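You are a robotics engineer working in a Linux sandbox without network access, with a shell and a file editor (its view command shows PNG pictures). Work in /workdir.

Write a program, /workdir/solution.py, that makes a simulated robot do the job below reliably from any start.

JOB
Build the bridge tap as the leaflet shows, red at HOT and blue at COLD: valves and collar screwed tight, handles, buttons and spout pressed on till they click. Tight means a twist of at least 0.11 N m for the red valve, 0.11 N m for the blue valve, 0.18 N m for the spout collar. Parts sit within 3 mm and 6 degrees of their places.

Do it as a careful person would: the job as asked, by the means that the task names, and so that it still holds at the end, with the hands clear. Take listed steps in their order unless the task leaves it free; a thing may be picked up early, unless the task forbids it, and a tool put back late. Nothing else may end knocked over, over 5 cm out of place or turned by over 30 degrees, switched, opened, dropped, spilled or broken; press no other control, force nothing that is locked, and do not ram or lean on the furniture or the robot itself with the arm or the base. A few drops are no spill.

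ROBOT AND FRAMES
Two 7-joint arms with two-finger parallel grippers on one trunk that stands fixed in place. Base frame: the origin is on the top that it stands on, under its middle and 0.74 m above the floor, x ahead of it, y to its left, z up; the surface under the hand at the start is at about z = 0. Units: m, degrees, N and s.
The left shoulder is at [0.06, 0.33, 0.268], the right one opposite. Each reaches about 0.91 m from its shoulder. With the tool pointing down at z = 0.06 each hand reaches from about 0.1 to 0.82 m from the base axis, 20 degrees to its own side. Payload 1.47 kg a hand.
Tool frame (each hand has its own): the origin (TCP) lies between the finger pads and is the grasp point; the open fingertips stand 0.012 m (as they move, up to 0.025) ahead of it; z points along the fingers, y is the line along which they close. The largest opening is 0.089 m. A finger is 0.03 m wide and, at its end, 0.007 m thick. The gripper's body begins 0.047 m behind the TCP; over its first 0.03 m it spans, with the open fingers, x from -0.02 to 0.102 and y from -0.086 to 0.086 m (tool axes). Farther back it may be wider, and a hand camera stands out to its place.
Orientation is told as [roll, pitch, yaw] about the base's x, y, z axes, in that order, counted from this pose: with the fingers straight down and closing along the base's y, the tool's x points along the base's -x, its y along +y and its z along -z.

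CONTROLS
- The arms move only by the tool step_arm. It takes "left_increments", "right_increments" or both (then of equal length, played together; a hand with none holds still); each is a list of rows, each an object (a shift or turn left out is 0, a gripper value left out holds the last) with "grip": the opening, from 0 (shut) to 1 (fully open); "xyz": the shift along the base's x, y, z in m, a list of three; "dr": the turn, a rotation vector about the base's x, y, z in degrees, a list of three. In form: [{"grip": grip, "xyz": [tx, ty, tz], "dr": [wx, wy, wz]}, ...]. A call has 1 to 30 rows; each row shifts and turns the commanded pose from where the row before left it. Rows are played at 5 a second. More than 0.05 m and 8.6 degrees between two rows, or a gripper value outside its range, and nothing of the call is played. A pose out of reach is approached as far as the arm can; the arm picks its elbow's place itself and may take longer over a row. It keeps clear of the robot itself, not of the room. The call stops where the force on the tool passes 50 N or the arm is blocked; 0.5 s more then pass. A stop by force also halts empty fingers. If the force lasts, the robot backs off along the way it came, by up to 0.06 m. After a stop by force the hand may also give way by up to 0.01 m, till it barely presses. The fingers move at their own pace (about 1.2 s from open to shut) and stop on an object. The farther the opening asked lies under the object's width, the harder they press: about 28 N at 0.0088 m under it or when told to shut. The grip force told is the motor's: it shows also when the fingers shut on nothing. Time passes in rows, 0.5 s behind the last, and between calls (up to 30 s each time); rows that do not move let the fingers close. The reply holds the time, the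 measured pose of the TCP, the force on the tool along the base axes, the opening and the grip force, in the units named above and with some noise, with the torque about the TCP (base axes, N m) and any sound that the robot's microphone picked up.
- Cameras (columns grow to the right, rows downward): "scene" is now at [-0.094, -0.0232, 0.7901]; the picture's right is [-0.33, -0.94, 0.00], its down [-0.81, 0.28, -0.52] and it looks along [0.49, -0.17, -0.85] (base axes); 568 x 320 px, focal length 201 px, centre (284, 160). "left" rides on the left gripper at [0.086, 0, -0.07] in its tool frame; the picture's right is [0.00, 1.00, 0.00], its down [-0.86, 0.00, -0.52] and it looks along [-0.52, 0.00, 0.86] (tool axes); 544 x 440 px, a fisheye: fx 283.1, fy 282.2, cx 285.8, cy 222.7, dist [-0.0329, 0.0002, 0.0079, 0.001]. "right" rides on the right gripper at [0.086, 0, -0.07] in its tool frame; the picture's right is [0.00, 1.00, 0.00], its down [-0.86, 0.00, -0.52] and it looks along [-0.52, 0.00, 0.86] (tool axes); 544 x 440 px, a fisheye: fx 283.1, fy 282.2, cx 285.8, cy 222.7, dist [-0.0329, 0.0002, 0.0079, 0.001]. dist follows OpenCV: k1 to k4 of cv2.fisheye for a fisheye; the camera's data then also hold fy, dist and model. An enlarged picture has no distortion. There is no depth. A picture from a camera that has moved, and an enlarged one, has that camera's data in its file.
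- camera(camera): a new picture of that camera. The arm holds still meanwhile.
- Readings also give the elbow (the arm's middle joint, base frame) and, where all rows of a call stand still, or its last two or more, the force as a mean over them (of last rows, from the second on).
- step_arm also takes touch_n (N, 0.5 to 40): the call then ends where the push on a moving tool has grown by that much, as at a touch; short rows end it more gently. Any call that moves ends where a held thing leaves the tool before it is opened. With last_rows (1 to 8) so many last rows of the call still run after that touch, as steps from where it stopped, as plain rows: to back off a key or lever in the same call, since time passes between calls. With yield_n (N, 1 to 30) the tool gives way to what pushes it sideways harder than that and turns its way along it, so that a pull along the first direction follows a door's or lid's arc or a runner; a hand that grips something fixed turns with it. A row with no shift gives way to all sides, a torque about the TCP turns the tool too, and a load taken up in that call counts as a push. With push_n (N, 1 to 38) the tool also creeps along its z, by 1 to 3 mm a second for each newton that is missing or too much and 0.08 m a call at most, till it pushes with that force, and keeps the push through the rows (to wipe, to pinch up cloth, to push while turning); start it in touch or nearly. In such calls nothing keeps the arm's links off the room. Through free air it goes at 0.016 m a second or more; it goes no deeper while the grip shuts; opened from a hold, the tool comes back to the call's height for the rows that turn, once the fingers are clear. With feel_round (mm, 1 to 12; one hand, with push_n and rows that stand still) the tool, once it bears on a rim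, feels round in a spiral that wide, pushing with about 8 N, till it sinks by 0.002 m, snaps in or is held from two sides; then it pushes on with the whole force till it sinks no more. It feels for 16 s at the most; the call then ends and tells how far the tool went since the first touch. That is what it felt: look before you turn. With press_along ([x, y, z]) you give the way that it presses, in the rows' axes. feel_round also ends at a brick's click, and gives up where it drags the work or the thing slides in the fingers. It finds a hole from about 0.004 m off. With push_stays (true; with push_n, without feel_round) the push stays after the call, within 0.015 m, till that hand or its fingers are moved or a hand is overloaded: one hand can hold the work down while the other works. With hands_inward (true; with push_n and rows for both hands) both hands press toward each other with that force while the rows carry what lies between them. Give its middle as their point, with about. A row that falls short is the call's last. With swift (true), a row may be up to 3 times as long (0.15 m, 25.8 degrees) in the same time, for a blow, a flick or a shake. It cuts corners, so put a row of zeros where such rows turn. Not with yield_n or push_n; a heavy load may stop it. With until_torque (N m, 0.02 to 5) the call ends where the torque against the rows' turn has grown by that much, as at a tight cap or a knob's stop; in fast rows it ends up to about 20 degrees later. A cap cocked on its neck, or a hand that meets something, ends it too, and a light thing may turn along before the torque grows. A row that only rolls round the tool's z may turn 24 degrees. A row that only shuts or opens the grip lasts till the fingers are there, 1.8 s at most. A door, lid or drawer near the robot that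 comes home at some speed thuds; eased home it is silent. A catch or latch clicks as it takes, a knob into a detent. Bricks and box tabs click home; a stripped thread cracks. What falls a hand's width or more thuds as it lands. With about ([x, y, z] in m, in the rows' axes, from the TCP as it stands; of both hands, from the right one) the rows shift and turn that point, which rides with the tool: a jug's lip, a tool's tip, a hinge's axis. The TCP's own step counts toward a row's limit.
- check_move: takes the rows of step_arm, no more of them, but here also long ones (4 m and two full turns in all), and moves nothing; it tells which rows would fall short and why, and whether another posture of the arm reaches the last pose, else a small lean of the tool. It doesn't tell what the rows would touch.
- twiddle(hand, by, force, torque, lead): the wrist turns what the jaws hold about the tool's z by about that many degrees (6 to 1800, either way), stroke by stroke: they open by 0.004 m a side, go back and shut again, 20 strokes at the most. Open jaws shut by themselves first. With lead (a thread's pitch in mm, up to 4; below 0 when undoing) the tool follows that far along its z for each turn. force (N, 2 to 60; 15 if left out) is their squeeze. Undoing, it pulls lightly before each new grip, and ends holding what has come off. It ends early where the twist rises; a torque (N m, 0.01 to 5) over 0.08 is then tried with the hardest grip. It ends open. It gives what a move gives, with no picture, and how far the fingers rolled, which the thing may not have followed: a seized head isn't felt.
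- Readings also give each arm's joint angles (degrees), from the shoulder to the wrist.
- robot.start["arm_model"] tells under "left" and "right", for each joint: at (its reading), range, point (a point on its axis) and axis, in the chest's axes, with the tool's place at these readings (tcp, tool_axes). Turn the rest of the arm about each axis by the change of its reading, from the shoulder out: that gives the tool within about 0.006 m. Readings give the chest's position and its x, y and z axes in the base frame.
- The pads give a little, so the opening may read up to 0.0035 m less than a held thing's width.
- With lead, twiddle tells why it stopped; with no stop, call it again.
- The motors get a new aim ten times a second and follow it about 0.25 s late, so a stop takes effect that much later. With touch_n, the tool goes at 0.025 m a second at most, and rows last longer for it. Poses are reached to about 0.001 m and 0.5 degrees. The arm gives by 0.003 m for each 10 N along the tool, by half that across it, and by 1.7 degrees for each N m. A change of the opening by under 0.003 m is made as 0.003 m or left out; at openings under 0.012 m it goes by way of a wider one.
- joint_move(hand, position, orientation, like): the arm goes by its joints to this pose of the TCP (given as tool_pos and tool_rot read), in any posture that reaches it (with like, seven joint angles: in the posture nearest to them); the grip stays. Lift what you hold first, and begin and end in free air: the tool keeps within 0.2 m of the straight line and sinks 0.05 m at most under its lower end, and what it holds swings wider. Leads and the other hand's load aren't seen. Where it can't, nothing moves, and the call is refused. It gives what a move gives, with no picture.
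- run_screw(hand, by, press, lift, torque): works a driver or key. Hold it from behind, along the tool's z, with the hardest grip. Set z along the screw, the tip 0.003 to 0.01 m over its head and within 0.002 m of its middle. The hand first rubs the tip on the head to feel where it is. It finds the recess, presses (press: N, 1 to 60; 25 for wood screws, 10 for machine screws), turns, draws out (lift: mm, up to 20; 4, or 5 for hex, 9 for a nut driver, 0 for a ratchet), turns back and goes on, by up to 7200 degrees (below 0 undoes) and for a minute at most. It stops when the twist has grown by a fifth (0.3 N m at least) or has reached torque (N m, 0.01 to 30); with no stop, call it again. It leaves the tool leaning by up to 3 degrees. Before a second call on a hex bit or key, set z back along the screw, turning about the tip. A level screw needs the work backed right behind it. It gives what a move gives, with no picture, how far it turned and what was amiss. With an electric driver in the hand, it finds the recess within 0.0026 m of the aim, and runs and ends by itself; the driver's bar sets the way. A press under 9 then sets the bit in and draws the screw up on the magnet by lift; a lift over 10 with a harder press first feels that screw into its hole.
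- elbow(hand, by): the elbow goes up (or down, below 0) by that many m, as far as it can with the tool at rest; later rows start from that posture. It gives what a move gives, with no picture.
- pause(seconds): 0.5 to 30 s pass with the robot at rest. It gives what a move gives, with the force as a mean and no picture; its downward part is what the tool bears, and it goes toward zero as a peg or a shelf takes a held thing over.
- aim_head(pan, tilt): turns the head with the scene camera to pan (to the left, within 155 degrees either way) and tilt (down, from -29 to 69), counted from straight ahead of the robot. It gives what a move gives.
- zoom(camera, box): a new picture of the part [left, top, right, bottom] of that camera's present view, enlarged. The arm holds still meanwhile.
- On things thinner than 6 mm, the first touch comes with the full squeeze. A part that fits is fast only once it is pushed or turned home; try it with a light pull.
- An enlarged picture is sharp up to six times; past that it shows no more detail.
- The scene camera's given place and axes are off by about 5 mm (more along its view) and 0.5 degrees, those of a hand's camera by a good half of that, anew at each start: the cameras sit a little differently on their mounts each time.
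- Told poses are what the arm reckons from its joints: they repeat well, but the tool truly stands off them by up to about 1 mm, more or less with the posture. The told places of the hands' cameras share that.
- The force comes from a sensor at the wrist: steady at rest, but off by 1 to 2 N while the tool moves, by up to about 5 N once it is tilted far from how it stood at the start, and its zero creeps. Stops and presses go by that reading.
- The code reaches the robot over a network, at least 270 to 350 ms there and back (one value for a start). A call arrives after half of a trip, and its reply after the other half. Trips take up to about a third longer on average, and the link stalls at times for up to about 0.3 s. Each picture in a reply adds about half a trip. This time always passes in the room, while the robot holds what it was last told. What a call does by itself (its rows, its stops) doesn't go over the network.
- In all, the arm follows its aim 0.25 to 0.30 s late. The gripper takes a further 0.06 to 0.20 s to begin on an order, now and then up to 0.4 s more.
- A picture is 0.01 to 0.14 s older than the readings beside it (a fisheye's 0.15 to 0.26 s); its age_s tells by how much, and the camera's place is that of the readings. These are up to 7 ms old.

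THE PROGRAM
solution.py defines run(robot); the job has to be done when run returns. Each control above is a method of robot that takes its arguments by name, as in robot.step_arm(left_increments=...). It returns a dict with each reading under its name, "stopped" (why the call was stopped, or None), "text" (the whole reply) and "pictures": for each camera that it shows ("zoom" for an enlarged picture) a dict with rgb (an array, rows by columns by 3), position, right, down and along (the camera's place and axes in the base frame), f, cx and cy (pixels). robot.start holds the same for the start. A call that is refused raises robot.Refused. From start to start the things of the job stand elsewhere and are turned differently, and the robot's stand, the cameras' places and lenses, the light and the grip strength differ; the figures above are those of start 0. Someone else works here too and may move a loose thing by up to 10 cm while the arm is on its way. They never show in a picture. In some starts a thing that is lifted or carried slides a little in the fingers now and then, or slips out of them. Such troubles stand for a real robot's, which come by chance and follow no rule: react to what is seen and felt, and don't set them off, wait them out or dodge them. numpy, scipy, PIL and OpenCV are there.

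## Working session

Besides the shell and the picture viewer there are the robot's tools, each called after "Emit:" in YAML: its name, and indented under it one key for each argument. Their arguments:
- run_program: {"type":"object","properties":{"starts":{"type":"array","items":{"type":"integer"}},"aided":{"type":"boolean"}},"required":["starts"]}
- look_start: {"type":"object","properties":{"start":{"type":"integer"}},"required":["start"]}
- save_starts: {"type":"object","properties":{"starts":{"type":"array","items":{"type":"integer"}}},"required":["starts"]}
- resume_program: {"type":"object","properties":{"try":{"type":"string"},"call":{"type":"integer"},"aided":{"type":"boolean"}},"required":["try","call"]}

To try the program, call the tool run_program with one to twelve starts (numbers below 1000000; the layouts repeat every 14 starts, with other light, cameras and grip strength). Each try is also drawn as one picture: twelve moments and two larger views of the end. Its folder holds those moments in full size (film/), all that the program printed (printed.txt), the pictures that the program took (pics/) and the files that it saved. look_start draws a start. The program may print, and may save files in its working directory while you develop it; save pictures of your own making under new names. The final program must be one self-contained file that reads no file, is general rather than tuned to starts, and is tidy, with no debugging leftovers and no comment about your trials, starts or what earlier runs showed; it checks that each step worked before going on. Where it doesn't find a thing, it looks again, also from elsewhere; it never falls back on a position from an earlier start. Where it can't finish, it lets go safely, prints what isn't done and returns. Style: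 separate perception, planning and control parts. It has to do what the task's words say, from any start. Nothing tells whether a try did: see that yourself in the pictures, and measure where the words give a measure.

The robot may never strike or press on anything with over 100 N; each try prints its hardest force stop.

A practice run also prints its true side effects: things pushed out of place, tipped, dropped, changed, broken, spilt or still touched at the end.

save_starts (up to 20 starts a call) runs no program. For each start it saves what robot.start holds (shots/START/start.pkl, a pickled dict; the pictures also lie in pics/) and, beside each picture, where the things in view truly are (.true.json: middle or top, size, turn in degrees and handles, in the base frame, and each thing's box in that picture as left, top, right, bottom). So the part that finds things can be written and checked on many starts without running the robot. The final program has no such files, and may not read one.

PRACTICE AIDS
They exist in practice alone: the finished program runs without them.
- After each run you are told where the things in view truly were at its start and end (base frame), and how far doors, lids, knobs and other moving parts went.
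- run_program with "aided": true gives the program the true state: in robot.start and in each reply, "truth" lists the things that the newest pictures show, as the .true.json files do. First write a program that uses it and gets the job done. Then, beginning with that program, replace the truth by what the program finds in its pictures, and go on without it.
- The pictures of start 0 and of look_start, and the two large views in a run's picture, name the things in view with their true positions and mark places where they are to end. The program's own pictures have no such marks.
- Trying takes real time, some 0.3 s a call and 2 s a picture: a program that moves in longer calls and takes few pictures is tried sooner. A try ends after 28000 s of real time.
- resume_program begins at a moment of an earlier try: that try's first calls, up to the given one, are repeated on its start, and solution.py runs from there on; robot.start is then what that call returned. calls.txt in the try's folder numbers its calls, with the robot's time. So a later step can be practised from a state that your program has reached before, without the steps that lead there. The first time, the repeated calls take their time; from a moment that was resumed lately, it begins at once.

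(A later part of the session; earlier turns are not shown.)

```bash
cd /workdir && cat src/e_arm.py src/f_plan.py
```

```text
# ======================================================================
# PLANNING
# ======================================================================

MOST_LEAN_BACK = 68
# Postures with the arm in an upright plane and the tool pointing down, high over the table.
POISED = np.array([(0, -38, 0, 122, 0, 94, 0), (0, -15, 0, 105, 0, 88, 0)], float)


def screws(points, axes, degrees):
    """The motions (n x 7 x 4 x 4) that turn by these angles about the joints' axes."""
    R = Rotation.from_rotvec((axes * np.radians(degrees)[..., None]).reshape(-1, 3)).as_matrix()
    T = np.tile(np.eye(4), degrees.shape + (1, 1))
    T[..., :3, :3] = R.reshape(degrees.shape + (3, 3))
    T[..., :3, 3] = points - (T[..., :3, :3] @ points[..., None])[..., 0]
    return T


class Arm:
    """The kinematics of one arm. A posture is a row of seven joint angles in degrees."""

    def __init__(self, model, chest):
        self.points = apply(chest, model["point"])
        self.axes = unit(np.array(model["axis"]) @ chest[:3, :3].T)
        self.home = chest @ pose(model["tcp"], axes_from(model["tool_axes"][2], model["tool_axes"][0]))
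        back = self.frames(-np.array([model["at"]]))[0]
        self.points = np.array([apply(T, p) for T, p in zip(back, self.points)])
        self.axes = np.array([T[:3, :3] @ a for T, a in zip(back, self.axes)])
        self.home = back[7] @ self.home
        self.low, self.high = np.array(model["range"]).T
        self.low[1] = max(self.low[1], -MOST_LEAN_BACK)
        self.shoulder = self.points[0]
        self.sense, self.roll = np.sign(self.axes[0, 2]), np.sign(self.axes[6] @ self.home[:3, 2])
        mirror = (1, -np.sign(self.shoulder[1]), 1)
        links = [(link, beads(np.multiply(a, mirror), np.multiply(b, mirror), r)) for link, a, b, r in LINK_COVER]
        self.link = np.concatenate([np.full(len(spheres), link) for link, spheres in links])
        self.cover = np.vstack([spheres for _, spheres in links]) + np.r_[self.shoulder, 0]

    def frames(self, Q):
        """For each posture, the motion of each link away from the all-zero posture."""
        steps = screws(self.points, self.axes, np.asarray(Q, float))
        F = [np.tile(np.eye(4), (len(Q), 1, 1))]
        for k in range(7):
            F.append(F[-1] @ steps[:, k])
        return np.stack(F, 1)

    def tool(self, Q):
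        return self.frames(Q)[:, 7] @ self.home

    def slack(self, Q):
        """How far the joint nearest to one of its limits is from it."""
        return np.minimum(Q - self.low, self.high - Q).min(-1)

    def strain(self, Q):
        """A measure of how awkward postures are: near a limit or a dead point, or far from elbow-up."""
        ease = np.linalg.svd(self.jacobian(Q)[1], compute_uv=False)[:, -1]
        return (np.maximum(1 - self.slack(Q) / 30, 0) ** 2 * 2 + np.maximum(1 - ease / 0.08, 0) ** 2 * 4
                + (Q[:, 2] / 80) ** 2 + (Q[:, 4] / 240) ** 2)

    def spheres(self, posture, gap):
        """The cover of the whole arm and its gripper."""
        F, hand = self.frames([posture]), hand_cover(gap)
        hand = hand[(hand[:, 3] > 0.009) | (np.arange(len(hand)) % 4 == 0)]
        return np.vstack([place_cover(F, self.cover, self.link)[0],
                          np.c_[apply(F[0, 7] @ self.home, hand[:, :3]), hand[:, 3]]])

    def jacobian(self, Q):
        F = self.frames(Q)
        T = F[:, 7] @ self.home
        axes = (F[:, :7, :3, :3] @ self.axes[..., None])[..., 0]
        points = (F[:, :7, :3, :3] @ self.points[..., None])[..., 0] + F[:, :7, :3, 3]
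        return T, np.concatenate([np.cross(axes, T[:, None, :3, 3] - points), 0.3 * axes], 2).transpose(0, 2, 1)

    def solve(self, goals, Q, rounds=30, ease=0.0):
        """Postures near Q that put the tool at the goals, and which of them do.

        With ease, the spare freedom is used to draw the joints away from their limits.
        """
        Q = np.array(Q, float)
        goals = np.broadcast_to(goals, (len(Q), 4, 4))
        for step in range(rounds + 1):
            T, J = self.jacobian(Q)
            turn = Rotation.from_matrix(goals[:, :3, :3] @ T[:, :3, :3].transpose(0, 2, 1)).as_rotvec()
            error = np.c_[goals[:, :3, 3] - T[:, :3, 3], 0.3 * turn]
            size = np.linalg.norm(error, axis=1)
            if step == rounds or (not ease and size.max(initial=0) < 1e-4):
                return Q, size < 5e-4
            push = np.clip(self.low + 25 - Q, 0, 30) - np.clip(Q - self.high + 25, 0, 30)
            push = np.radians(push) * (ease if step < rounds - 6 else 0)
            damping = (1e-5 + 0.05 * size ** 2)[:, None, None] * np.eye(6)
            rest = error[..., None] - J @ push[..., None]
            Jt = J.transpose(0, 2, 1)
            move = np.degrees(push + (Jt @ np.linalg.solve(J @ Jt + damping, rest))[..., 0])
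            Q += move / np.maximum(1, np.abs(move).max(1, keepdims=True) / 25)
            if ease:
                Q[:, ::2] = wrap(Q[:, ::2])
                Q[:, 1::2] = np.clip(Q[:, 1::2], self.low[1::2], self.high[1::2])

    def poised(self, bearings):
        """The poised postures, turned to each of these compass angles: 2 x n x 7."""
        return POISED[:, None] + np.outer(wrap(self.sense * np.asarray(bearings)), np.eye(7)[0])

    def bearing(self, posture):
        """The compass angle of the wrist from the shoulder."""
        return heading(apply(self.frames([posture])[0, 5], self.points[5]) - self.shoulder)

    def seeds(self, goal):
        """Elbow-up postures that face the goal, to start the search from."""
        towards = heading(goal[:3, 3] - 0.2 * goal[:3, 2] - self.shoulder)
        near = apart(goal[:3, 3], self.shoulder) < 0.42
        wrists = ((0, 60), (90, 60), (-90, 60), (170, -50), (-170, -50), (0, -30))
        Q = np.array([[self.sense * (towards + swing), -35 if near else 10, -self.sense * swing,
                       150 if near else 110, roll, bend, 0]
                      for swing in (0, -50, 50) for roll, bend in wrists], float)
        T = self.tool(Q)
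        twist = np.arctan2(T[:, :3, 1] @ goal[:3, 0], T[:, :3, 0] @ goal[:3, 0])
        Q[:, 6] = np.degrees(twist) * self.roll
        Q[:, ::2] = wrap(Q[:, ::2])
        return Q


# Capsules that cover the right arm in its all-zero posture: link, both ends and radius,
# in mm from the shoulder. The left arm is its mirror image.
LINK_COVER = (
    (0, (0, 0, -250), (0, 0, -110), 52), (0, (0, 0, -275), (0, 0, -275), 66), (0, (-60, 0, -235), (-85, 0, -235), 30),
    (1, (0, 0, -100), (0, 0, -20), 51), (1, (0, -14, 0), (0, 30, 0), 53),
    (2, (0, 72, -5), (0, 72, 110), 51), (2, (0, 60, 110), (0, 0, 110), 50), (2, (0, 0, 110), (0, 0, 180), 47),
    (3, (0, 0, 180), (10, 10, 245), 46), (3, (10, 10, 245), (52, 25, 293), 47), (3, (52, 25, 293), (52, -40, 293), 49),
    (4, (52, -66, 293), (-22, -66, 372), 49), (4, (-22, -60, 372), (-22, -5, 378), 47),
    (4, (-25, 0, 378), (-25, 0, 480), 42),
    (5, (-25, -3, 480), (-25, -52, 565), 39), (5, (-25, -52, 565), (-25, -54, 640), 39),
    (6, (-25, -15, 635), (-25, 15, 635), 42), (6, (-25, 0, 640), (-101, 0, 632), 43),
    (6, (-60, 0, 662), (-60, 0, 662), 43), (6, (-101, 0, 635), (-101, 0, 745), 41))


def beads(start, end, radius, spacing=0.7):
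    """Spheres (x, y, z, radius in m) along a capsule that is given in mm."""
    count = 1 + int(np.ceil(np.linalg.norm(np.subtract(end, start)) / (radius * spacing)))
    return np.c_[np.linspace(start, end, count), np.full(count, radius)] * MM


def cover_of(shape, place):
    """Spheres around a shape that stands at this pose."""
    spheres = []
    for T, half, corner in shape.blocks:
        radius, length = np.hypot(*half[:2]) + corner, max(half[2] - corner / 2, 0)
        ends = apply(place @ T, [UP * length, -UP * length]) / MM
        spheres.append(beads(*ends, 1.12 * radius / MM, spacing=1.5))
    return np.vstack(spheres)


def hand_cover(gap):
    """Spheres that cover the gripper at an opening, in the tool frame."""
    half, tip = gap / 2 / MM, fingertip(gap) / MM
    swing = np.arcsin((half - 9) / 55) + 0.4
    capsules = [((89, 0, -79), (89, 0, -79), 23), ((75, 0, -90), (40, 0, -115), 10),
                ((-46, 0, -82), (-46, 0, -98), 22), ((0, -14, -112), (0, 14, -112), 38),
                ((0, -42, -146), (0, 42, -146), 15), ((0, -18, -82), (0, 18, -82), 33),
                ((0, -26, -62), (0, 26, -62), 23)]
    for side in (-1, 1):
        knee = (0, side * (35 + 44 * np.sin(swing)), -91 + 44 * np.cos(swing))
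        capsules += [((x, side * (half + 3.5), tip - 3.8), (x, side * (half + 3.5), tip - 30), 4.0)
                     for x in (-12.5, -4, 4, 12.5)]
        capsules += [((0, side * (half + 6), tip - 19), (0, side * (half + 10), tip - 44), 9.5),
                     ((0, side * (half + 12), tip - 48), knee, 14), (knee, (0, side * 35, -91), 13)]
    return np.vstack([beads(*capsule, spacing=1.4) for capsule in capsules])


def carried(spheres, poses):
    """The spheres (n x m x 4) at each of n poses."""
    moved = np.tile(spheres, (len(poses), 1, 1))
    moved[..., :3] = apply(poses, spheres[:, :3])
    return moved


def place_cover(frames, cover, link):
    """The spheres of a cover (n x m x 4) for n sets of link motions."""
    spheres = np.tile(cover, (len(frames), 1, 1))
    for k in np.unique(link):
        spheres[:, link == k] = carried(cover[link == k], frames[:, k])
    return spheres


def between(a, b):
    """For each set of spheres in a, the least distance to the spheres b (one set, or one for each)."""
    p, q = a[..., :3], np.swapaxes(b[..., :3], -1, -2)
    squares = (p ** 2).sum(-1)[..., None] + (q ** 2).sum(-2)[..., None, :] - 2 * p @ q
    return (np.sqrt(np.abs(squares)) - a[..., 3:] - b[..., None, :, 3]).min((-1, -2))


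# Roughly how far the arm's end moves for each degree of each joint.
JOINT_SWEEP = np.radians([0.55, 0.55, 0.45, 0.5, 0.25, 0.28, 0.1])


class Space:
    """The free space of one arm while the other stands still. Clearances are net of safety margins.

    Elbow and hand stay above floor, for as long as it is not known what stands on the table.
    """

    def __init__(self, arm, other, blocks, gap, load=None, floor=-1.0):
        self.arm, self.obstacles, self.other, self.floor = arm, Obstacles(blocks + MAST.blocks), other, floor
        self.gap, self.hand = gap, hand_cover(gap) if load is None else np.vstack([hand_cover(gap), load])
        self.hand_margin = np.where(self.hand[:, 2] > -0.035, 0.001, 0.004)
        self.link = np.r_[arm.link, np.full(len(self.hand), 7)]
        self.cover = np.vstack([arm.cover, np.c_[apply(arm.home, self.hand[:, :3]), self.hand[:, 3]]])
        self.margin = np.r_[np.full(len(arm.link), 0.01), self.hand_margin]
        self.bulky = (self.cover[:, 3] > 0.009) | (np.arange(len(self.link)) % 4 == 0)

    def hand_clearance(self, tools):
        """The clearance of the gripper alone at these tool poses."""
        fixed, rooms = np.vstack([self.other, self.arm.cover[self.arm.link == 0]]), []
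        for batch in np.array_split(tools, 1 + len(tools) // 200):
            spheres = carried(self.hand, batch)
            rooms.append(np.minimum((self.obstacles.clearance(spheres) - self.hand_margin).min(1),
                                    between(spheres[:, self.bulky[len(self.arm.link):]], fixed) - 0.005))
        return np.concatenate(rooms)

    def within_reach(self, tools):
        return np.linalg.norm(tools[..., :3, 3] - 0.25 * tools[..., :3, 2] - self.arm.shoulder, axis=-1) < 0.76

    def clearance(self, Q):
        spheres = place_cover(self.arm.frames(Q), self.cover, self.link)
        moving = self.link >= 2
        least = (self.obstacles.clearance(spheres[:, moving]) - self.margin[moving]).min(1)
        least = np.minimum(least, between(spheres[:, moving & self.bulky], self.other) - 0.008)
        least = np.minimum(least, (spheres[..., 2] - spheres[..., 3])[:, self.link >= 3].min(1) - self.floor)
        for outer, inner in ((7, (0, 1, 2, 3, 4)), (6, (0, 1, 2)), (5, (0, 1)), (4, (0,))):
            a, b = spheres[:, (self.link == outer) & self.bulky], spheres[:, np.isin(self.link, inner)]
            least = np.minimum(least, between(a, b) - 0.005)
        return least

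    def passable(self, a, b):
        """Whether the joints can go straight from one posture to another, and keep as clear as they are there."""
        way = np.linspace(a, b, 2 + int(np.abs(b - a) @ JOINT_SWEEP / 0.02))
        need = min(0.015, self.clearance(way[[0, -1]]).min() - 0.002)
        return all((self.clearance(way[k::3]) >= need).all() for k in range(min(3, len(way))))

    def stepping_stones(self, start, goal):
        """Postures that are likely to help on a way: both ends lifted, and poised ones between them."""
        ends, stones = np.array([start, goal]), []
        for height in (0.15, 0.25, 0.35, 0.45):
            lifted = np.array([raised(T, max(0.0, height - T[2, 3])) for T in self.arm.tool(ends)])
            postures, reached = self.arm.solve(lifted, ends)
            stones += list(postures[reached])
        hubs = self.arm.poised(np.linspace(self.arm.bearing(start), self.arm.bearing(goal), 5))
        hubs[..., 6] = np.linspace(start[6], goal[6], 5)
        return np.vstack([*stones, *hubs, np.linspace(start, goal, 5)[1:-1]])

    def route(self, start, goal, rng):
        """Postures from start to goal between which the joints can go straight, or None.

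        The way is the shortest through a net of postures, which is widened at random till it holds one.
        """
        nodes, new, tested = np.array([start, goal]), self.stepping_stones(start, goal), {}
        need = np.clip(self.clearance(nodes).min(), 0, 0.015)
        for spread in (0.05, 0.08, 0.12, 0.05, 0.12, 0.2, 0.2):
            nodes = np.vstack([nodes, new[(self.arm.slack(new) > 3) & (self.clearance(new) >= need)]])
            way = self.shortest(nodes, tested)
            if way is not None:
                return way
            parents = np.r_[(0, 1) * 8, rng.integers(len(nodes), size=20)]
            new = nodes[parents] + rng.normal(0, spread, (len(parents), 7)) / JOINT_SWEEP
        return None

    def shortest(self, nodes, tested):
        """The shortest way from the first node to the second, low links counting for more.

        tested keeps, for pairs of nodes, whether the link between them is passable.
        """
        low = 30 * np.maximum(0.16 - self.arm.tool(nodes)[:, 2, 3], 0)
        lengths = 0.1 + cdist(nodes * JOINT_SWEEP, nodes * JOINT_SWEEP, "cityblock") * (1 + np.maximum.outer(low, low))
        for _ in range(150):
            for a, b in (link for link, free in tested.items() if not free):
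                lengths[a, b] = lengths[b, a] = np.inf
            onward, way = dijkstra(lengths, indices=1, return_predecessors=True)[1], [0]
            if onward[0] < 0:
                break
            while way[-1] != 1:
                way.append(onward[way[-1]])
            for link in zip(way, way[1:]):
                if link not in tested:
                    tested[link] = self.passable(*nodes[list(link)])
                if not tested[link]:
                    break
            else:
                return nodes[way]
        return None

    def postures(self, chains, now, steady=False):
        """For chains of tool poses (n x m x 4 x 4), the best posture to begin each with, and its cost.

        With steady, the last joint is to be near the middle of its range.
        """
        chains = np.asarray(chains)
        costs, best = np.full(len(chains), np.inf), np.zeros((len(chains), 7))
        live = np.flatnonzero(self.within_reach(chains).all(1)) if len(chains) else []
        if len(live):
            live = live[self.hand_clearance(chains[live].reshape(-1, 4, 4)).reshape(len(live), -1).min(1) > 0]
        if len(live) == 0:
            return best, costs
        seeds = [np.vstack([now, self.arm.seeds(chains[i, 0])]) for i in live]
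        owner = np.repeat(live, len(seeds[0]))
        Q, good = self.arm.solve(chains[owner, 0], np.vstack(seeds), rounds=24, ease=0.3)
        track, owner = Q[good, None], owner[good]
        for k in range(1, chains.shape[1]):
            Q, good = self.arm.solve(chains[owner, k], track[:, -1], rounds=8)
            good &= np.abs(Q - track[:, -1])[:, :6].max(1) < 35
            track, owner = np.concatenate([track, Q[:, None]], 1)[good], owner[good]
        good = self.arm.slack(track).min(1) > 6
        track, owner = track[good], owner[good]
        cost = self.arm.strain(track.reshape(-1, 7)).reshape(track.shape[:2]).mean(1)
        cost += np.abs(track[:, 0] - now) @ JOINT_SWEEP * 0.25 + steady * np.abs(track[:, 0, 6]) / 60
        while (cost < costs[owner] - 0.1).any():
            order = np.argsort(cost)
            order = order[cost[order] < costs[owner[order]] - 0.1]
            next_ = order[np.unique(owner[order], return_index=True)[1]]
            room = self.clearance(track[next_].reshape(-1, 7)).reshape(len(next_), -1)
            total = cost[next_] + np.where(room > 0, 20 * np.maximum(0.015 - room, 0), np.inf).mean(1)
            better = total < costs[owner[next_]]
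            best[owner[next_[better]]], costs[owner[next_[better]]] = track[next_[better], 0], total[better]
            for i in next_:
                cost[(owner == owner[i]) & (np.abs(track[:, 0] - track[i, 0]).max(1) < 8)] = np.inf
        return best, costs
```

```bash
cd /workdir && cat src/g_grasp.py src/g_look.py src/h_control.py
```

```text
HOVER = 0.05
OVERSHOOT = 0.0015


@functools.lru_cache(maxsize=None)
def grasps_of(kind, hold, fine):
    """Tool poses in a part's frame, their costs, and for each the number of its direction."""
    tip, line, found = fingertip(hold.width), hold.line, []
    anchors = line[12::12] if hold is BY_PIPE else line.mean(0, keepdims=True)
    depths = (2.5, 4, 6, 8.5, 12, 16) if fine else (4, 6, 8.5, 12, 16, 22)
    across = (0,) if hold is BY_BALLS else range(-15, 16, 3) if fine else (0, -6, 6, -11, 11)
    offsets = np.array([(x * MM, 0, depth * MM - tip) for depth in depths for x in across])
    frames = hold.frames or about_axis(*range(0, 360, 6 if fine else 20))
    for way, (frame, tilt) in enumerate(itertools.product(frames, range(-165, 181, 15))):
        axes = frame @ TOOL_DOWN @ spin((0, 1, 0), tilt)
        places = (anchors[:, None] + offsets @ axes.T).reshape(-1, 3)
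        x, y, z = np.moveaxis((line - places[:, None]) @ axes, 2, 0)
        on = (np.abs(x) < 0.0135) & (np.abs(y) < hold.width / 2 + 0.001) & (z < tip - 0.002) & (z > tip - 0.036)
        count = np.maximum(on.sum(1), 1)
        edge = np.maximum((z * on).sum(1) / count - tip + 0.008, 0) + 0.3 * np.abs((x * on).sum(1)) / count
        costs = 1 - np.minimum(count, 24) / min(len(line), 24) + 60 * edge + 2 * np.tile(offsets[:, 2] + tip, len(anchors))
        poses = np.tile(pose(axes=axes), (len(places), 1, 1))
        poses[:, :3, 3] = places
        good = on.sum(1) >= hold.cover
        found.append((poses[good], costs[good], np.full(good.sum(), way)))
    return [np.concatenate(column) for column in zip(*found)]


def backed(tool, distance=HOVER):
    """The pose from which the open hand comes to a grasp, and to which it withdraws."""
    return shifted(tool, distance * unit(UP - tool[:3, 2]))


def pickable(thing, hold, fine):
    """The grasps of a thing that come from above, with their costs and directions."""
    grasps, costs, ways = grasps_of(thing.kind, hold, fine)
    tools = thing.place @ grasps
    slopes = np.abs(tools[:, 2, :3])
    lowest = tools[:, 2, 3] - slopes @ (0.012, hold.width / 2 + 0.008, fingertip(hold.width))
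    good = (tools[:, 2, 2] < -0.45) & (slopes[:, 1] < (0.75 if fine and thing.place[2, 2] < 0.7 else 0.3)) & (lowest > 0)
    return grasps[good], (costs + 2.5 * (1 + tools[:, 2, 2]) + 4 * slopes[:, 1])[good], ways[good]


def tightness(space, tools):
    """The cost of how near the gripper comes to things at these grasps and on its way to them and away."""
    costs = np.zeros(len(tools))
    for away in (lambda T: T, lambda T: backed(T, HOVER / 3), backed, lambda T: raised(T, HOVER / 2)):
        free = np.isfinite(costs)
        if free.any():
            room = space.hand_clearance(np.array([away(T) for T in tools[free]]))
            costs[free] += np.where(room > 0, 200 * np.maximum(0.004 - room, 0), np.inf)
    return costs


def pick_chain(tool):
    return [backed(tool), tool, raised(tool, HOVER)]


def place_chain(tool, rise):
    return [raised(tool, rise), raised(tool, rise / 2), tool, backed(tool)]


@dataclass
class Transfer:
    """A way to take a thing and put it elsewhere: the grasp, the posture to begin from, the opening and the goals."""
    cost: float = np.inf
    hold: Hold = None
    grasp: np.ndarray = None
    posture: np.ndarray = None
    gap: float = 0.0
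    goals: np.ndarray = None


def lean_costs(goals, grasps):
    """For each goal and grasp, the cost of holding the tool other than pointing down; it may not point up."""
    slope = goals[:, 2, :3] @ grasps[:, :3, 2].T
    return np.where(slope < 0.1, 1 + slope, np.inf)


def plan_placing(space, now, grasp, goals, rise):
    """Of the goals for a held part, the best one, the posture above it and the cost."""
    leans = lean_costs(goals, grasp[None])[:, 0]
    goals = goals[leans < leans.min() + 0.02]
    goals = goals[space.hand_clearance(goals @ grasp) > 0] if len(goals) else goals
    for batch in (goals[k::1 + len(goals) // 10] for k in range(min(len(goals), 1 + len(goals) // 10))):
        postures, costs = space.postures([place_chain(T @ grasp, rise) for T in batch], now)
        if np.isfinite(costs).any():
            return batch[costs.argmin()], postures[costs.argmin()], costs.min()
    return None, None, np.inf


def plan_transfer(space, now, thing, hold, goals, rise, fine):
    """A good way for an arm to take a thing to one of some poses."""
    best, tried = Transfer(), 0
    grasps, costs, ways = pickable(thing, hold, fine)
    if len(grasps) == 0 or len(goals) == 0:
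        return best
    costs = costs + lean_costs(goals, grasps).min(0)
    costs[~space.within_reach(thing.place @ grasps)] = np.inf
    lowest = {way: costs[ways == way].min() for way in np.unique(ways[np.isfinite(costs)])}
    queue = sorted(lowest, key=lowest.get)
    for batch in (queue[k:k + 18] for k in range(0, len(queue), 18)):
        if lowest[batch[0]] + 1 > best.cost or tried >= 12:
            break
        index = np.flatnonzero(np.isin(ways, batch))
        costs[index] += tightness(space, thing.place @ grasps[index])
        index = index[np.argsort(costs[index])][:np.isfinite(costs[index]).sum()]
        leaders = index[np.unique(ways[index], return_index=True)[1]]
        postures, efforts = space.postures([pick_chain(thing.place @ grasps[i]) for i in leaders], now)
        for k in np.argsort(costs[leaders] + efforts)[:np.isfinite(efforts).sum()]:
            if costs[leaders[k]] + efforts[k] + 0.6 > best.cost or tried >= (3 if best.hold else 12):
                break
            fitting = (i for i in index[ways[index] == ways[leaders[k]]]
                       if space.hand_clearance(goals[lean_costs(goals, grasps[[i]])[:, 0].argsort()[:24]] @ grasps[i]).max() > 0)
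            i = next(fitting, None)
            if i is not None:
                tried += 1
                total = costs[i] + efforts[k] + plan_placing(space, postures[k], grasps[i], goals, rise)[2]
                if total < best.cost:
                    best = Transfer(total, hold, grasps[i], postures[k], space.gap, goals)
    return best


def alike(kind, T):
    """The poses in which a part does as well as in this one."""
    return np.array([T @ turned(UP, turn) for turn in range(0, 360, kind.period if kind.period > 60 else 20)])


def free_spots(table, obstacles, near, feet, avoid, count=5):
    """Places on the table with room around them: close to a point, far from the robot's feet, not at one to avoid."""
    cells = table.cells(0.02)
    cells = cells[(table.inside(cells) > 0.1) & (np.linalg.norm(cells - avoid, axis=1) > 0.03)]
    room = obstacles.clearance(np.c_[cells + UP * 0.02, np.zeros(len(cells))], 0.09)
    cramped = np.maximum(0.28 - cdist(cells[:, :2], feet[:, :2]), 0).sum(1)
    costs, spots = np.linalg.norm(cells - near, axis=1) + 4 * (0.09 - room) + 2 * cramped, []
    costs[room < 0.045] = np.inf
    while len(spots) < count and np.isfinite(costs).any():
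        spots.append(cells[costs.argmin()])
        costs[np.linalg.norm(cells - spots[-1], axis=1) < 0.1] = np.inf
    return spots


def put_downs(kind, spots):
    """Sets of poses in which a part may be let go on the table at these spots, the most useful first."""
    lying = [(90, roll) for roll in range(30 if kind.period else 0, 360, kind.period or 20)]
    if kind is SPOUT:
        options = [kind.falls]
    elif kind is HANDLE:
        options = [kind.rests, [(50, roll) for roll in range(45, 360, 90)], kind.falls]
    else:
        options = [kind.rests, lying, kind.falls[1:]] if kind.falls else [lying]
    for option in options:
        axes = [spin(UP, turn) @ spin((0, 1, 0), tilt) @ spin(UP, roll)
                for tilt, roll in option for turn in range(0, 360, 45)]
        yield np.array([settled(kind.shape, pose(spot - R @ kind.shape.middle, R), 0.0005) for spot in spots for R in axes])


def plan_strokes(space, now, grips):
    """For turning a part by the last joint from one of these grips: the cost, the posture to begin from and the stroke."""
    postures, costs = space.postures([[raised(T, HOVER), T] for T in grips], now, steady=True)
    for stroke in (240, 120, 60):
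        for i in np.argsort(costs)[:np.isfinite(costs).sum()]:
            low = space.arm.solve(grips[i], postures[[i]])[0][0]
            sweep = np.outer(np.linspace(-stroke / 2, stroke / 2, stroke // 10 + 1), np.eye(7)[6]) * space.arm.roll
            if abs(low[6]) + stroke / 2 < 152 and space.clearance(np.vstack([low + sweep, postures[[i]] + sweep[0]])).min() > 0:
                return costs[i] + 240 / stroke, postures[i] + sweep[0], stroke
    return np.inf, None, 0


LOOKING_GAP = 0.016
MOUNT = pose((0.086, 0, -0.07), axes_from((-0.5172, 0, 0.8559), (0, 1, 0)))


def in_sight(camera, spheres, obstacles, cells):
    """Which points just above the table a hand's camera would see from a pose."""
    eye, local = camera[:3, 3], apply(inverse(camera), cells)
    seen = (np.abs(local[:, :2]).max(1) < 0.85 * local[:, 2]) & ~blocked(eye, cells, spheres + (0, 0, 0, 0.008))
    share = np.array([0.02, 0.04, 0.06, 0.08, 0.1, 0.15, 0.21])[:, None, None] / eye[2]
    along = np.pad(cells[seen] * (1 - share) + eye * share, ((0, 0), (0, 0), (0, 1)), constant_values=0.006)
    seen[seen] = (obstacles.clearance(along, 0.001) > 0).all(0)
    return seen


def best_lookout(space, now, screens, eyes, cells, interest):
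    """The posture, with the camera at one of the eyes, that shows most of interest: its gain, itself, the cells seen."""
    best = (0.0, None, None)
    eyes = eyes[np.linalg.norm(eyes - space.arm.shoulder, axis=1) < 0.75]
    if len(eyes) == 0:
        return best
    cameras = np.array([pose(eye, axes_from(-UP, level(turn))) for eye in eyes for turn in range(0, 360, 45)])
    tools = cameras @ inverse(MOUNT)
    free = (space.hand_clearance(tools) > 0.01) & space.within_reach(tools)
    cameras, tools = cameras[free], tools[free]
    gains = np.array([interest @ in_sight(camera, np.vstack([gripper, space.other]), screens, cells)
                      for camera, gripper in zip(cameras, carried(space.hand[space.bulky[len(space.arm.link):]], tools))])
    for batch in np.array_split(np.argsort(-gains), 1 + len(gains) // 24):
        if len(batch) == 0 or gains[batch[0]] * 0.85 <= best[0]:
            break
        for camera, posture, cost in zip(cameras[batch], *space.postures(tools[batch, None], now)):
            if np.isfinite(cost):
                seen = in_sight(camera, np.vstack([space.arm.spheres(posture, space.gap), space.other]), screens, cells)
                best = max(best, (interest @ seen / (1 + 0.1 * cost), posture, seen), key=lambda found: found[0])
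    return best


def plan_berth(space, now, table, cells, weights):
    """A posture in which an arm waits, as little as can be in the way of work at these points of the table."""
    postures = space.arm.poised(np.arange(-165, 170, 5)).reshape(-1, 7)
    turns = np.linspace(space.arm.poised([space.arm.bearing(now)])[0], postures * np.eye(7)[0] + POISED[0], 12)
    room = np.minimum(space.clearance(turns.reshape(-1, 7)).reshape(12, -1).min(0), space.clearance(postures) - 0.015)
    spheres = place_cover(space.arm.frames(postures), space.arm.cover, space.arm.link)[:, space.arm.link >= 3]
    nearness = [np.exp(-cdist(cells[:, :2], arm[:, :2]).min(1) / 0.12) @ weights / weights.sum() for arm in spheres]
    outside = np.maximum(-0.15 - table.inside(space.arm.tool(postures)[:, :3, 3]), 0)
    return postures[(nearness + 0.2 * outside + 0.0002 * np.abs(postures[:, 0]) + (room < 0.005)).argmin()]


# ======================================================================
# CONTROL
# ======================================================================

FULL_GAP = 0.0888
SIDEWAYS_GIVE = np.array([0.0002, 0.0002, 0.0])


def camera_pose(picture):
    return pose(picture["position"], axes_from(picture["along"], picture["right"]))


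class Link:
    """The line to the robot; it keeps the newest readings and counts the clicks that are heard."""

    def __init__(self, robot):
        self.robot, self.readings, self.clicks = robot, dict(robot.start), 0
        self.hands = [Hand(self, side) for side in HANDS]

    def call(self, name, **arguments):
        try:
            reply = getattr(self.robot, name)(**arguments)
        except self.robot.Refused as refusal:
            raise Refusal(f"{name} was refused: {refusal}") from None
        self.readings.update(reply)
        self.clicks += any(sound in str(reply.get("heard")) for sound in ("snap", "click"))
        return reply


class Hand:
    """One arm with its gripper and its camera.

    target is the pose that the tool was last told, and load the thing that it holds, placed in the tool frame.
    """

    def __init__(self, link, side):
        self.link, self.side, self.load = link, side, None
        start = link.robot.start
        self.arm = Arm(start["arm_model"][side], pose(start["chest position"], np.transpose(start["chest axes"])))
        self.lens = start["pictures"][side]
        self.told_mount = inverse(self.tool) @ camera_pose(self.lens)
        self.mount, self.target = self.told_mount, self.tool

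    def reading(self, name):
        return np.array(self.link.readings[f"{self.side}_{name}"], float)

    @property
    def tool(self):
        turn = Rotation.from_euler("xyz", self.reading("tool_rot"), degrees=True)
        return pose(self.reading("tool_pos"), turn.as_matrix() @ TOOL_DOWN)

    @property
    def joints(self):
        return self.reading("joint angles")

    @property
    def gap(self):
        return float(self.reading("finger_gap"))

    @property
    def force(self):
        return self.reading("contact_force")

    @property
    def other(self):
        return next(hand for hand in self.link.hands if hand is not self)

    @property
    def spheres(self):
        return self.arm.spheres(self.joints, self.gap)

    @property
    def held(self):
        """The thing in the fingers, placed in the base frame."""
        return Thing(self.load.kind, self.tool @ self.load.place)

    @property
    def empty(self):
        return self.gap < 0.008

    def checked(self, reply, may_stop=False):
        """Whether a move was stopped; it is trouble if it may not be, or if the load is lost."""
        if self.load and (self.empty or "left the tool" in (reply["stopped"] or "")):
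            raise Trouble(f"the {self.load.kind.name} slipped out of the fingers")
        if reply["stopped"] and not may_stop:
            raise Trouble(f"the {self.side} arm was stopped: {reply['stopped']}")
        return bool(reply["stopped"])

    def play(self, rows, **options):
        """Plays rows; true if one of the options ended them."""
        return self.checked(self.link.call("step_arm", **{f"{self.side}_increments": rows}, **options), bool(options))

    def move(self, step, count=1, rest=0, **options):
        """Moves the tool by a step, as nudged takes it, in so many rows and then rests for some more."""
        row = {"xyz": (step[:3] / count).tolist(), "dr": np.degrees(step[3:] / count).tolist()}
        way = nudged(self.target, np.outer(np.linspace(0, 1, 400), step))
        self.target = way[-1]
        stopped = self.play([row] * count + [{}] * rest, **options)
        if stopped:
            self.target = way[np.linalg.norm((way - self.tool) * (0.1, 0.1, 0.1, 1), axis=(1, 2)).argmin()]
        return stopped

    def glide(self, goal, stride=0.02, **options):
        """Moves the tool straight to a pose."""
        lag = difference(self.target, self.tool)
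        if np.linalg.norm(lag[:3]) > 0.005 or np.linalg.norm(lag[3:]) > np.radians(4):
            self.target = self.tool
        step = difference(goal, self.target)
        count = max(np.linalg.norm(step[:3]) / stride, np.degrees(np.linalg.norm(step[3:])) / 8)
        return self.move(step, int(np.clip(np.ceil(count), 1, 28)), **options)

    def creep(self, goal):
        """Moves the tool gently to a pose, where nothing should be in its way."""
        if self.glide(goal, 0.005, touch_n=7):
            raise Trouble(f"the {self.side} hand met something")

    def shift(self, shift):
        self.move(np.r_[shift, 0, 0, 0], rest=2)

    def relieve(self):
        """Takes the strain off the tool, by telling it to be where it is."""
        if np.linalg.norm((self.tool - self.target)[:3, 3]) > 0.0012:
            self.shift((self.tool - self.target)[:3, 3])

    def lower(self, depth):
        """Lowers the tool gently and gives way sideways where its load rubs; true if it got that far."""
        zero, floor = self.force, self.tool[2, 3] - depth
        self.glide(raised(self.target, floor - OVERSHOOT - self.target[2, 3]), 0.003, touch_n=3)
        for _ in range(9):
            force = self.force - zero
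            if self.tool[2, 3] < floor + 0.0012:
                break
            self.shift(force * SIDEWAYS_GIVE - UP * np.clip((7 - force[2]) * 0.0004, -0.001, 0.0018))
        return self.tool[2, 3] < floor + 0.002

    def grip(self, gap):
        self.play([{"grip": float(np.clip(gap / FULL_GAP, 0, 1))}])

    def swing(self, posture):
        """Goes by the joints to a posture; false if the arm took quite another one."""
        goal = self.arm.tool([posture])[0]
        with warnings.catch_warnings():
            warnings.simplefilter("ignore")
            turn = Rotation.from_matrix(goal[:3, :3] @ TOOL_DOWN).as_euler("xyz", degrees=True)
        reply = self.link.call("joint_move", hand=self.side, position=goal[:3, 3].tolist(),
                               orientation=turn.tolist(), like=[float(q) for q in posture])
        self.target = goal
        self.checked(reply)
        return np.linalg.norm(self.spheres - self.arm.spheres(posture, self.gap), axis=1).max() < 0.07

    def follow(self, route, hop):
        """Follows a route in hops so short that the joints go straight; false if the arm strayed from it."""
        postures = [posture for a, b in zip(route, route[1:])
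                    for posture in np.linspace(a, b, 2 + int(np.abs(b - a) @ JOINT_SWEEP / hop))[1:]]
        followed = all(self.swing(posture) for posture in postures)
        self.play([{}])
        return followed

    def press(self, zero):
        """Presses down harder and harder till something clicks; true if it did."""
        clicks, top = self.link.clicks, self.tool[2, 3]
        for _ in range(18):
            force = self.force - zero
            if self.link.clicks > clicks or np.linalg.norm(force) > 43 or self.tool[2, 3] < top - 0.007:
                break
            self.shift(force * SIDEWAYS_GIVE * 0.7 - UP * (0.003 if force[2] < 10 else 0.0015))
        self.relieve()
        return self.link.clicks > clicks

    def turn(self, degrees, pitch, pace, **options):
        """Turns the tool clockwise about the vertical, following a thread; gives how far it went."""
        count, before = int(np.ceil(abs(degrees) / pace)), heading(self.tool[:3, 0])
        self.move(np.array([0, 0, -pitch * degrees / 360, 0, 0, -np.radians(degrees)]), count, 2 * (count == 1), **options)
        return degrees / 2 + wrap(before - heading(self.tool[:3, 0]) - degrees / 2)

    def pixel_of(self, point):
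        """Where a point is in the fisheye picture."""
        x, y, z = apply(inverse(self.tool @ self.mount), point)
        off = np.arctan2(np.hypot(x, y), z)
        bent = off * (1 + sum(k * off ** (2 * n + 2) for n, k in enumerate(self.lens["dist"])))
        return np.array([self.lens["cx"], self.lens["cy"]]) + self.lens["f"] * bent * unit([x, y])

    def picture(self, centre, half):
        """An enlarged picture of a square of the fisheye picture."""
        centre = np.clip(centre, half, np.array(self.lens["rgb"].shape[1::-1]) - half)
        box = [int(v) for v in np.r_[centre - half, centre + half]]
        return self.link.call("zoom", camera=self.side, box=box)["pictures"]["zoom"]

    def zoom(self, centre, half):
        picture = self.picture(centre, half)
        tool, own = camera_pose(picture) @ inverse(self.told_mount), self.spheres
        own = own[np.linalg.norm(own[:, :3] - apply(tool, (0, 0, 0.01)), axis=1) > 0.04 + 0.3 * self.gap]
        return View(picture, tool @ self.mount, np.vstack([own, self.other.spheres]),
                    [(fingers_shape(self.gap), tool)])

    def framing(self, point, radius):
        """The middle and half size of the square that shows what is within a radius of a point."""
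        distance = np.linalg.norm(point - (self.tool @ self.mount)[:3, 3])
        return self.pixel_of(point), np.clip(self.lens["f"] * np.arctan(radius / distance), 40, 170)

    def look(self, point, radius):
        return self.zoom(*self.framing(point, radius))

    def look_about(self):
        """A view of most of what the camera can see."""
        centre, half = np.array([self.lens["cx"], self.lens["cy"]]), 0.35 * self.lens["f"]
        return stitched([self.zoom(centre + 0.97 * half * np.array(corner), half)
                         for corner in itertools.product((-1, 1), (-1, 1))])

    def calibrate(self):
        """Finds where the camera truly sits, from the look of the fingers; true if they were made out."""
        shots = []
        for gap in (FULL_GAP, 0.04, 0.016):
            self.grip(gap)
            self.play([{}])
            shots.append((self.picture(*self.framing(apply(self.tool, (0, 0, 0.005)), 0.03 + gap / 2)), self.gap))
        mount, share = true_mount(self.told_mount, shots)
        if share > 0.7:
            self.mount = mount
        return share > 0.7
```

```bash
cd /workdir && cat src/i_crew.py; cat src/d_zworld.py
```

```text
class Crew:
    """Moves the two arms through the world, one at a time while the other waits, and looks at things."""

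    def __init__(self, robot):
        self.link, self.rng = Link(robot), np.random.default_rng(0)
        self.hands, scene = self.link.hands, robot.start["pictures"]["scene"]
        view = View(scene, camera_pose(scene), np.vstack([hand.spheres for hand in self.hands]))
        table = find_table(view, np.array([hand.arm.shoulder for hand in self.hands]))
        self.world, self.calibrated, self.hints = World(table), set(), []
        self.cells = table.cells(0.035)
        self.interest = np.exp(-(np.linalg.norm(self.cells - table.place[:3, 3] / 2, axis=1) / 0.7) ** 2)
        self.berths = {hand: plan_berth(self.space(hand, FULL_GAP, hand.other.spheres), hand.joints, table,
                                        self.cells, self.interest ** 4) for hand in self.hands}

    def space(self, hand, gap, other=None, load=None):
        """The free space of a hand; unless its spheres are given, the other arm is taken to be at its berth."""
        other = hand.other.arm.spheres(self.berths[hand.other], hand.other.gap) if other is None else other
        return Space(hand.arm, other, self.world.blocks, gap, load, -1.0 if self.world.leaflet else 0.27)

    def travel(self, hand, posture):
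        load = cover_of(*hand.load.screen) if hand.load else None
        for hop in (0.9, 0.5, 0.3, 0.2):
            route = self.space(hand, hand.gap, hand.other.spheres, load).route(hand.joints, posture, self.rng)
            with contextlib.suppress(Refusal):
                if route is not None and hand.follow(route, hop):
                    return
        raise Trouble(f"the {hand.side} arm found no way")

    def parked(self, hand):
        return np.linalg.norm(hand.spheres - hand.arm.spheres(self.berths[hand], hand.gap), axis=1).max() < 0.07

    def park(self, hand):
        if not self.parked(hand):
            self.travel(hand, self.berths[hand])

    def send(self, hand, posture, gap=None):
        """Gets the other arm out of the way, sets the fingers and takes an arm to a posture."""
        self.park(hand.other)
        if gap is not None and gap < hand.gap:
            hand.grip(gap)
        self.travel(hand, posture)
        if gap is not None and gap > hand.gap + 0.002:
            hand.grip(gap)

    def go_looking(self, hands, eyes, cells, interest):
        """Takes one of the hands to where it sees most of interest; gives it and the cells in sight."""
        screens, options = Obstacles(blocks_of(self.world.fixed) + MAST.blocks), []
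        for hand in hands:
            gain, posture, seen = best_lookout(self.space(hand, LOOKING_GAP), hand.joints, screens, eyes, cells, interest)
            options.append((gain * (0.9 if self.parked(hand) else 1), hand, posture, seen))
        gain, hand, posture, seen = max(options, key=lambda option: option[0])
        if gain == 0:
            return None, None
        self.send(hand, posture, LOOKING_GAP)
        if hand not in self.calibrated and hand.calibrate():
            self.calibrated.add(hand)
        return hand, seen

    def look_wide(self, hands, height):
        """A view of the part of the table that has been seen least, or None."""
        hand, seen = self.go_looking(hands, self.world.table.cells(0.14) + UP * height, self.cells, self.interest)
        if hand is None:
            return None
        self.interest = self.interest * np.where(seen, 0.1, 1)
        self.interest /= self.interest.max()
        return hand.look_about()

    def inspect(self, point):
        """Looks at the table around a point from near by; gives the loose things that are seen there."""
        foot, turn = point * (1, 1, 0), self.rng.uniform(0, 60)
        ring = [level(turn + 60 * k) for k in range(6)]
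        cells = np.array([foot] + [foot + radius * way for radius in (0.02, 0.045, 0.09) for way in ring])
        interest = np.repeat((4.0, 1.5, 0.7, 0.3), (1, 6, 6, 6))
        for height, radius in ((0.29, 0.06), (0.4, 0.15)):
            eyes = np.array([point + radius * way + UP * height for way in ring])
            hand, seen = self.go_looking(self.hands, eyes, cells, interest)
            if hand is not None and seen[0]:
                return self.world.update(hand.look(point, 0.14))
        return []

    def survey(self):
        """Finds the tap, the leaflet and as many of the other things as can be found."""
        world, views = self.world, []
        for count in range(8):
            view = self.look_wide([self.hands[count]] if count < 2 else self.hands, 0.5)
            if view is not None and world.learn_ground(view):
                views.append(view)
            if world.tap is None and count >= 1:
                world.find_fixtures(views[-4:])
            while world.tap and views:
                world.update(views.pop(0))
            if world.tap and (count >= 3 or not world.missing()):
                break
        if world.tap is None:
            raise Trouble("the tap with its labels was not found")
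        if not world.known(SPOUT):
            with contextlib.suppress(Trouble):
                self.locate(SPOUT, looks=3)

    def wonder_about(self, point):
        """Makes the next search go to the surroundings of a point first."""
        self.hints = [point * (1, 1, 0)]
        self.interest = 0.05 + np.exp(-(np.linalg.norm(self.cells - point * (1, 1, 0), axis=1) / 0.2) ** 2)

    def locate(self, kind, choice=0, looks=14):
        """A loose thing of a kind, freshly seen from near by."""
        world, checked = self.world, []
        for count in range(looks):
            known = world.known(kind)
            hints = self.hints + [thing.middle for thing in world.loose if thing.kind is kind.bed or thing.trust < 1]
            hints = [hint for hint in hints if all(apart(hint, point) > 0.05 for point in checked)]
            if known:
                thing = known[choice % len(known) if known[-1].trust > 1 else 0]
                found = [new for new in self.inspect(thing.middle) if new.kind is kind]
                if found:
                    self.hints = []
                    return max(found, key=lambda new: new.trust - 4 * apart(new.middle, thing.middle))
                self.wonder_about(thing.middle)
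                thing.trust -= 1
                if thing.trust < -0.5:
                    world.forget(thing)
            elif hints and count % 3 != 1:
                checked.append(hints[0])
                self.inspect(hints[0])
            else:
                view = self.look_wide(self.hands, 0.5 if count < 5 else 0.36)
                if count >= 4:
                    world.fallen.add(kind)
                if view is not None:
                    world.update(view)
        raise Trouble(f"the {kind.name} was not found")


def share_seen(view, thing, others):
    """How much of the side that a thing turns to a view is in sight."""
    points, _, areas = shown(view, *thing.screen, 7)
    index = unhidden(view, apply(thing.place, points), [other.screen for other in others if other is not thing])
    return areas[index].sum() / max(areas.sum(), 1e-9)


def overlap(a, b):
    """Whether two things cannot both be where they are thought to be."""
    return any(one.kind.shape.holds(apply(inverse(one.place) @ two.place, two.kind.shape.skin[0][::7]), 0).mean() > 0.2
               for one, two in ((a, b), (b, a)) if one.kind is not two.kind.bed)


def in_fingers(view, thing, tool):
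    """A part moved to where a view shows it between the fingers, and the share of its edges that agree."""
    shape, T, (x, y, z) = thing.kind.shape, thing.place, tool[:3, :3].T
    pads = pose(apply(tool, (0, 0, fingertip(thing.kind.holds[0].width) - 0.01)))
    slides = np.array(list(itertools.product(range(-6, 7), range(-8, 9), range(-5, 6)))) * (0.0015, 0.0015, 0.06)
    poses = nudged(pads, np.c_[slides[:, :2] @ (x, z), np.outer(slides[:, 2], y)]) @ inverse(pads) @ T
    unlikely = np.linalg.norm(slides * (6, 6, 0.25), axis=1)
    trace = Trace(view, shape, T)
    if len(trace) < 20:
        return thing, 0.0
    T = best_supported([trace], poses, 0.0006, unlikely * len(trace))
    turns = [y * 3, x * 0.7, z * 0.7] + [T[:3, 2] * 10] * (thing.kind.period == 60)
    for reaches in ((0.002, 0.0012), (0.0012, 0.0008, 0.0005)):
        place = freed(T, (x * 0.002, y * 0.0005, z * 0.002), turns, apply(inverse(T), pads[:3, 3]))
        T, share = fit([Trace(view, shape, T)], *place, reaches)
    return Thing(thing.kind, T), share


class World:
    """What is known of the table and of the things on it.

    loose holds the blocks and the parts that lie about, mounted the parts on the tap by their seats,
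    and fallen the kinds that may not be standing as they were set out.
    """

    def __init__(self, table):
        self.table, self.tap, self.leaflet, self.hot = table, None, None, 0
        self.loose, self.mounted, self.fallen = [], {}, set()

    @property
    def built(self):
        return [self.tap, *self.mounted.values()] if self.tap else []

    @property
    def fixed(self):
        return self.built + ([self.leaflet] if self.leaflet else [])

    @property
    def things(self):
        return self.fixed + self.loose

    @property
    def blocks(self):
        likely = [thing for thing in self.loose if thing.trust > 0.3 or thing.kind is SPOUT]
        return self.table.blocks() + blocks_of(self.fixed + likely)

    def needed(self, kind):
        """How many things of a kind are not on the tap yet."""
        return kind.count - sum(seat.kind is kind for seat in self.mounted)

    def known(self, kind):
        """The loose things of a kind, the most trusted first."""
        return sorted((thing for thing in self.loose if thing.kind is kind), key=lambda thing: -thing.trust)

    def missing(self):
        return [kind for kind in BLOCKS + PARTS if len(self.known(kind)) < self.needed(kind)]

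    def forget(self, thing):
        self.loose = [other for other in self.loose if other is not thing]

    def seat_pose(self, seat, height):
        """The pose of a part on its seat, turned as on the leaflet, with its foot at a height."""
        return self.tap.place @ pose((0, seat.side * self.hot * PILLAR_SPACING, height), spin(UP, 180))

    def learn_ground(self, view):
        """Tells a view the tone of the table; false if it shows too little of it."""
        cells = self.table.cells(np.clip(view.eye[2] / 30, 0.005, 0.02))
        cells = cells[view.sees(view.project(cells))]
        cells = cells[::1 + len(cells) // 1000]
        cells = cells[unhidden(view, cells, [thing.screen for thing in self.things])]
        if len(cells) >= 15:
            view.ground = view.commonest_tone(view.project(cells))
        return view.ground is not None

    def find_fixtures(self, views):
        """Looks for the tap and the leaflet in several views at once."""
        evidences, found = [Evidence(view, self.table) for view in views], []

        def merit(thing):
            ratings = [rate(evidence, thing) for evidence in evidences]
            return sum(rating.merit for rating in ratings if rating.seen > 0.3 and rating.edges > 0.35)

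        for kind, slacks in ((TAP, (0.012,)), (LEAFLET, (0.04, 0.012))):
            guesses = sightings(evidences, kind, kind.rests, self.table, [])[:4]
            things = [refined(views, sharpened(evidences, guess), found, slacks) for _, guess in guesses]
            best = max(things, key=merit, default=None)
            if best is None or merit(best) <= 0:
                return
            found.append(best)
            for evidence in evidences:
                evidence.add(best)
        (self.tap, self.hot), self.leaflet = with_labels(views, found[0]), found[1]

    def update(self, view):
        """Takes in what a view shows of the loose things; gives those that it bears out."""
        if not self.learn_ground(view):
            return []
        evidence, kept, guesses = Evidence(view, self.table, self.fixed), [], []
        for thing in self.loose:
            seen = share_seen(view, thing, self.things)
            if seen > 0.75:
                guesses.append(thing)
            elif seen < 0.3 or not 0 < rate(evidence, thing).colour < 0.3:
                kept.append(thing)
        for thing in kept:
            if thing.trust > 1 or thing.kind in BLOCKS:
                evidence.add(thing)
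        won = []
        for kinds in (BLOCKS, PARTS):
            found = [(np.inf, thing) for thing in guesses if thing.kind in kinds]
            for kind in (kind for kind in kinds if self.needed(kind)):
                rests = kind.rests + (kind.falls if kind in self.fallen else ())
                found += sightings([evidence], kind, rests, self.table, evidence.things)
            won += winners(evidence, found)
        won = [new for new in won if not any(old.trust > new.trust and overlap(old, new) for old in kept)]
        faint = [old for old in guesses if old.trust > 0.6 and rate(evidence, old).news > 0.25]
        kept += [Thing(old.kind, old.place, old.trust - 0.6) for old in faint]
        self.loose = won + [old for old in kept if not any(overlap(old, new) for new in won)]
        return won

    def align(self, view, seat, screens=()):
        """Moves the tap, and what is on it, to where a close view of a seat shows it.

        Gives by how much higher it seems in this view, and the share of its edges that agree.
        """
        frame, screens = self.seat_pose(seat, seat.mouth), [thing.screen for thing in self.things] + list(screens)
        traces = [Trace(view, *thing.screen, screens, frame, 400 if thing is self.tap else 150) for thing in self.built]
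        traces = [trace for trace in traces if len(trace)]
        count, fits = sum(map(len, traces)), []
        if count < 25:
            return 0.0, 0.0
        for height in (-2, 0, 2):
            steps = np.array(list(itertools.product(range(-5, 6), range(-5, 6), [height], [0], [0], [0]))) * MM
            T = best_supported(traces, nudged(frame, steps), 0.0006, 10 * np.linalg.norm(steps, axis=1) * count)
            for reaches in ((0.002, 0.0012, 0.0008), (0.0008, 0.0005), (0.0005, 0.0004)):
                T, share = fit(traces, *freed(T, np.diag((0.004, 0.004, 0.0015)), np.diag((0.2, 0.2, 0.07))), reaches)
            sharp = sum(trace.support(T, 0.0002).sum() for trace in traces) / count
            fits.append((sharp - 10 * np.linalg.norm((T - frame)[:3, 3]), share, T))
        _, share, T = max(fits, key=lambda found: found[0])
        if share <= 0.4:
            return 0.0, share
        pivot, step = pose(frame[:3, 3]), difference(T, frame)
        motion = nudged(pivot, step * (1, 1, 0, 0, 0, 1)) @ inverse(pivot)
        for thing in self.built:
            thing.place = motion @ thing.place
        return step[2], share

    def on_seat(self, view, seat, rise):
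        """The part as a close view shows it on its seat, upright or askew, and how well it does."""
        leans = [np.radians(lean) * level(way) for lean in (9, 18, 27) for way in range(0, 360, 30)]
        thing, support = self.best_on_seat(view, seat, rise, [np.zeros(3)])
        if support < 0.45:
            askew, better = self.best_on_seat(view, seat, rise, leans)
            if better > max(support + 0.1, 0.42):
                return askew, better
        return thing, support

    def best_on_seat(self, view, seat, rise, leans):
        shape, period, screens = seat.kind.shape, seat.kind.period, [thing.screen for thing in self.built]
        mouth, best = self.seat_pose(seat, seat.mouth + rise), (0.0, self.seat_pose(seat, seat.rest))
        turns = range(0, period, 15) if period < 360 else range(-45, 46, 15)
        slides = np.arange(-3, 4) * MM
        twists = np.radians(np.arange(-6, 7, 6 if period < 360 else 2) if period else [0])
        depths = np.arange(seat.mouth - seat.home, -0.004, -0.006)
        for lean, turn, depth in itertools.product(leans, turns or [0], depths):
            T = nudged(mouth, np.r_[0, 0, 0, lean]) @ pose(-UP * depth, spin(UP, turn))
            trace = Trace(view, shape, T, screens, most=150)
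            if len(trace) >= 10:
                poses = nudged(T, np.array([np.outer(step, T[:3, 2]).ravel() for step in itertools.product(slides, twists)]))
                support = trace.support(poses, 0.0006).mean(1)
                best = max(best, (support.max(), poses[support.argmax()]), key=lambda found: found[0])
        T, slack = best[1], 1 if len(leans) == 1 else 4
        for _ in range(2):
            trace = Trace(view, shape, T, screens)
            place = freed(T, np.diag((0.0003 * slack, 0.0003 * slack, 0.002)),
                          [(slack, 0, 0), (0, slack, 0)] + [UP * 3] * (period > 0))
            T = fit([trace], *place, (0.0015, 0.001, 0.0006))[0]
        return Thing(seat.kind, raised(T, -rise)), float(trace.support(T, 0.0006).mean()) if len(trace) else 0.0
```

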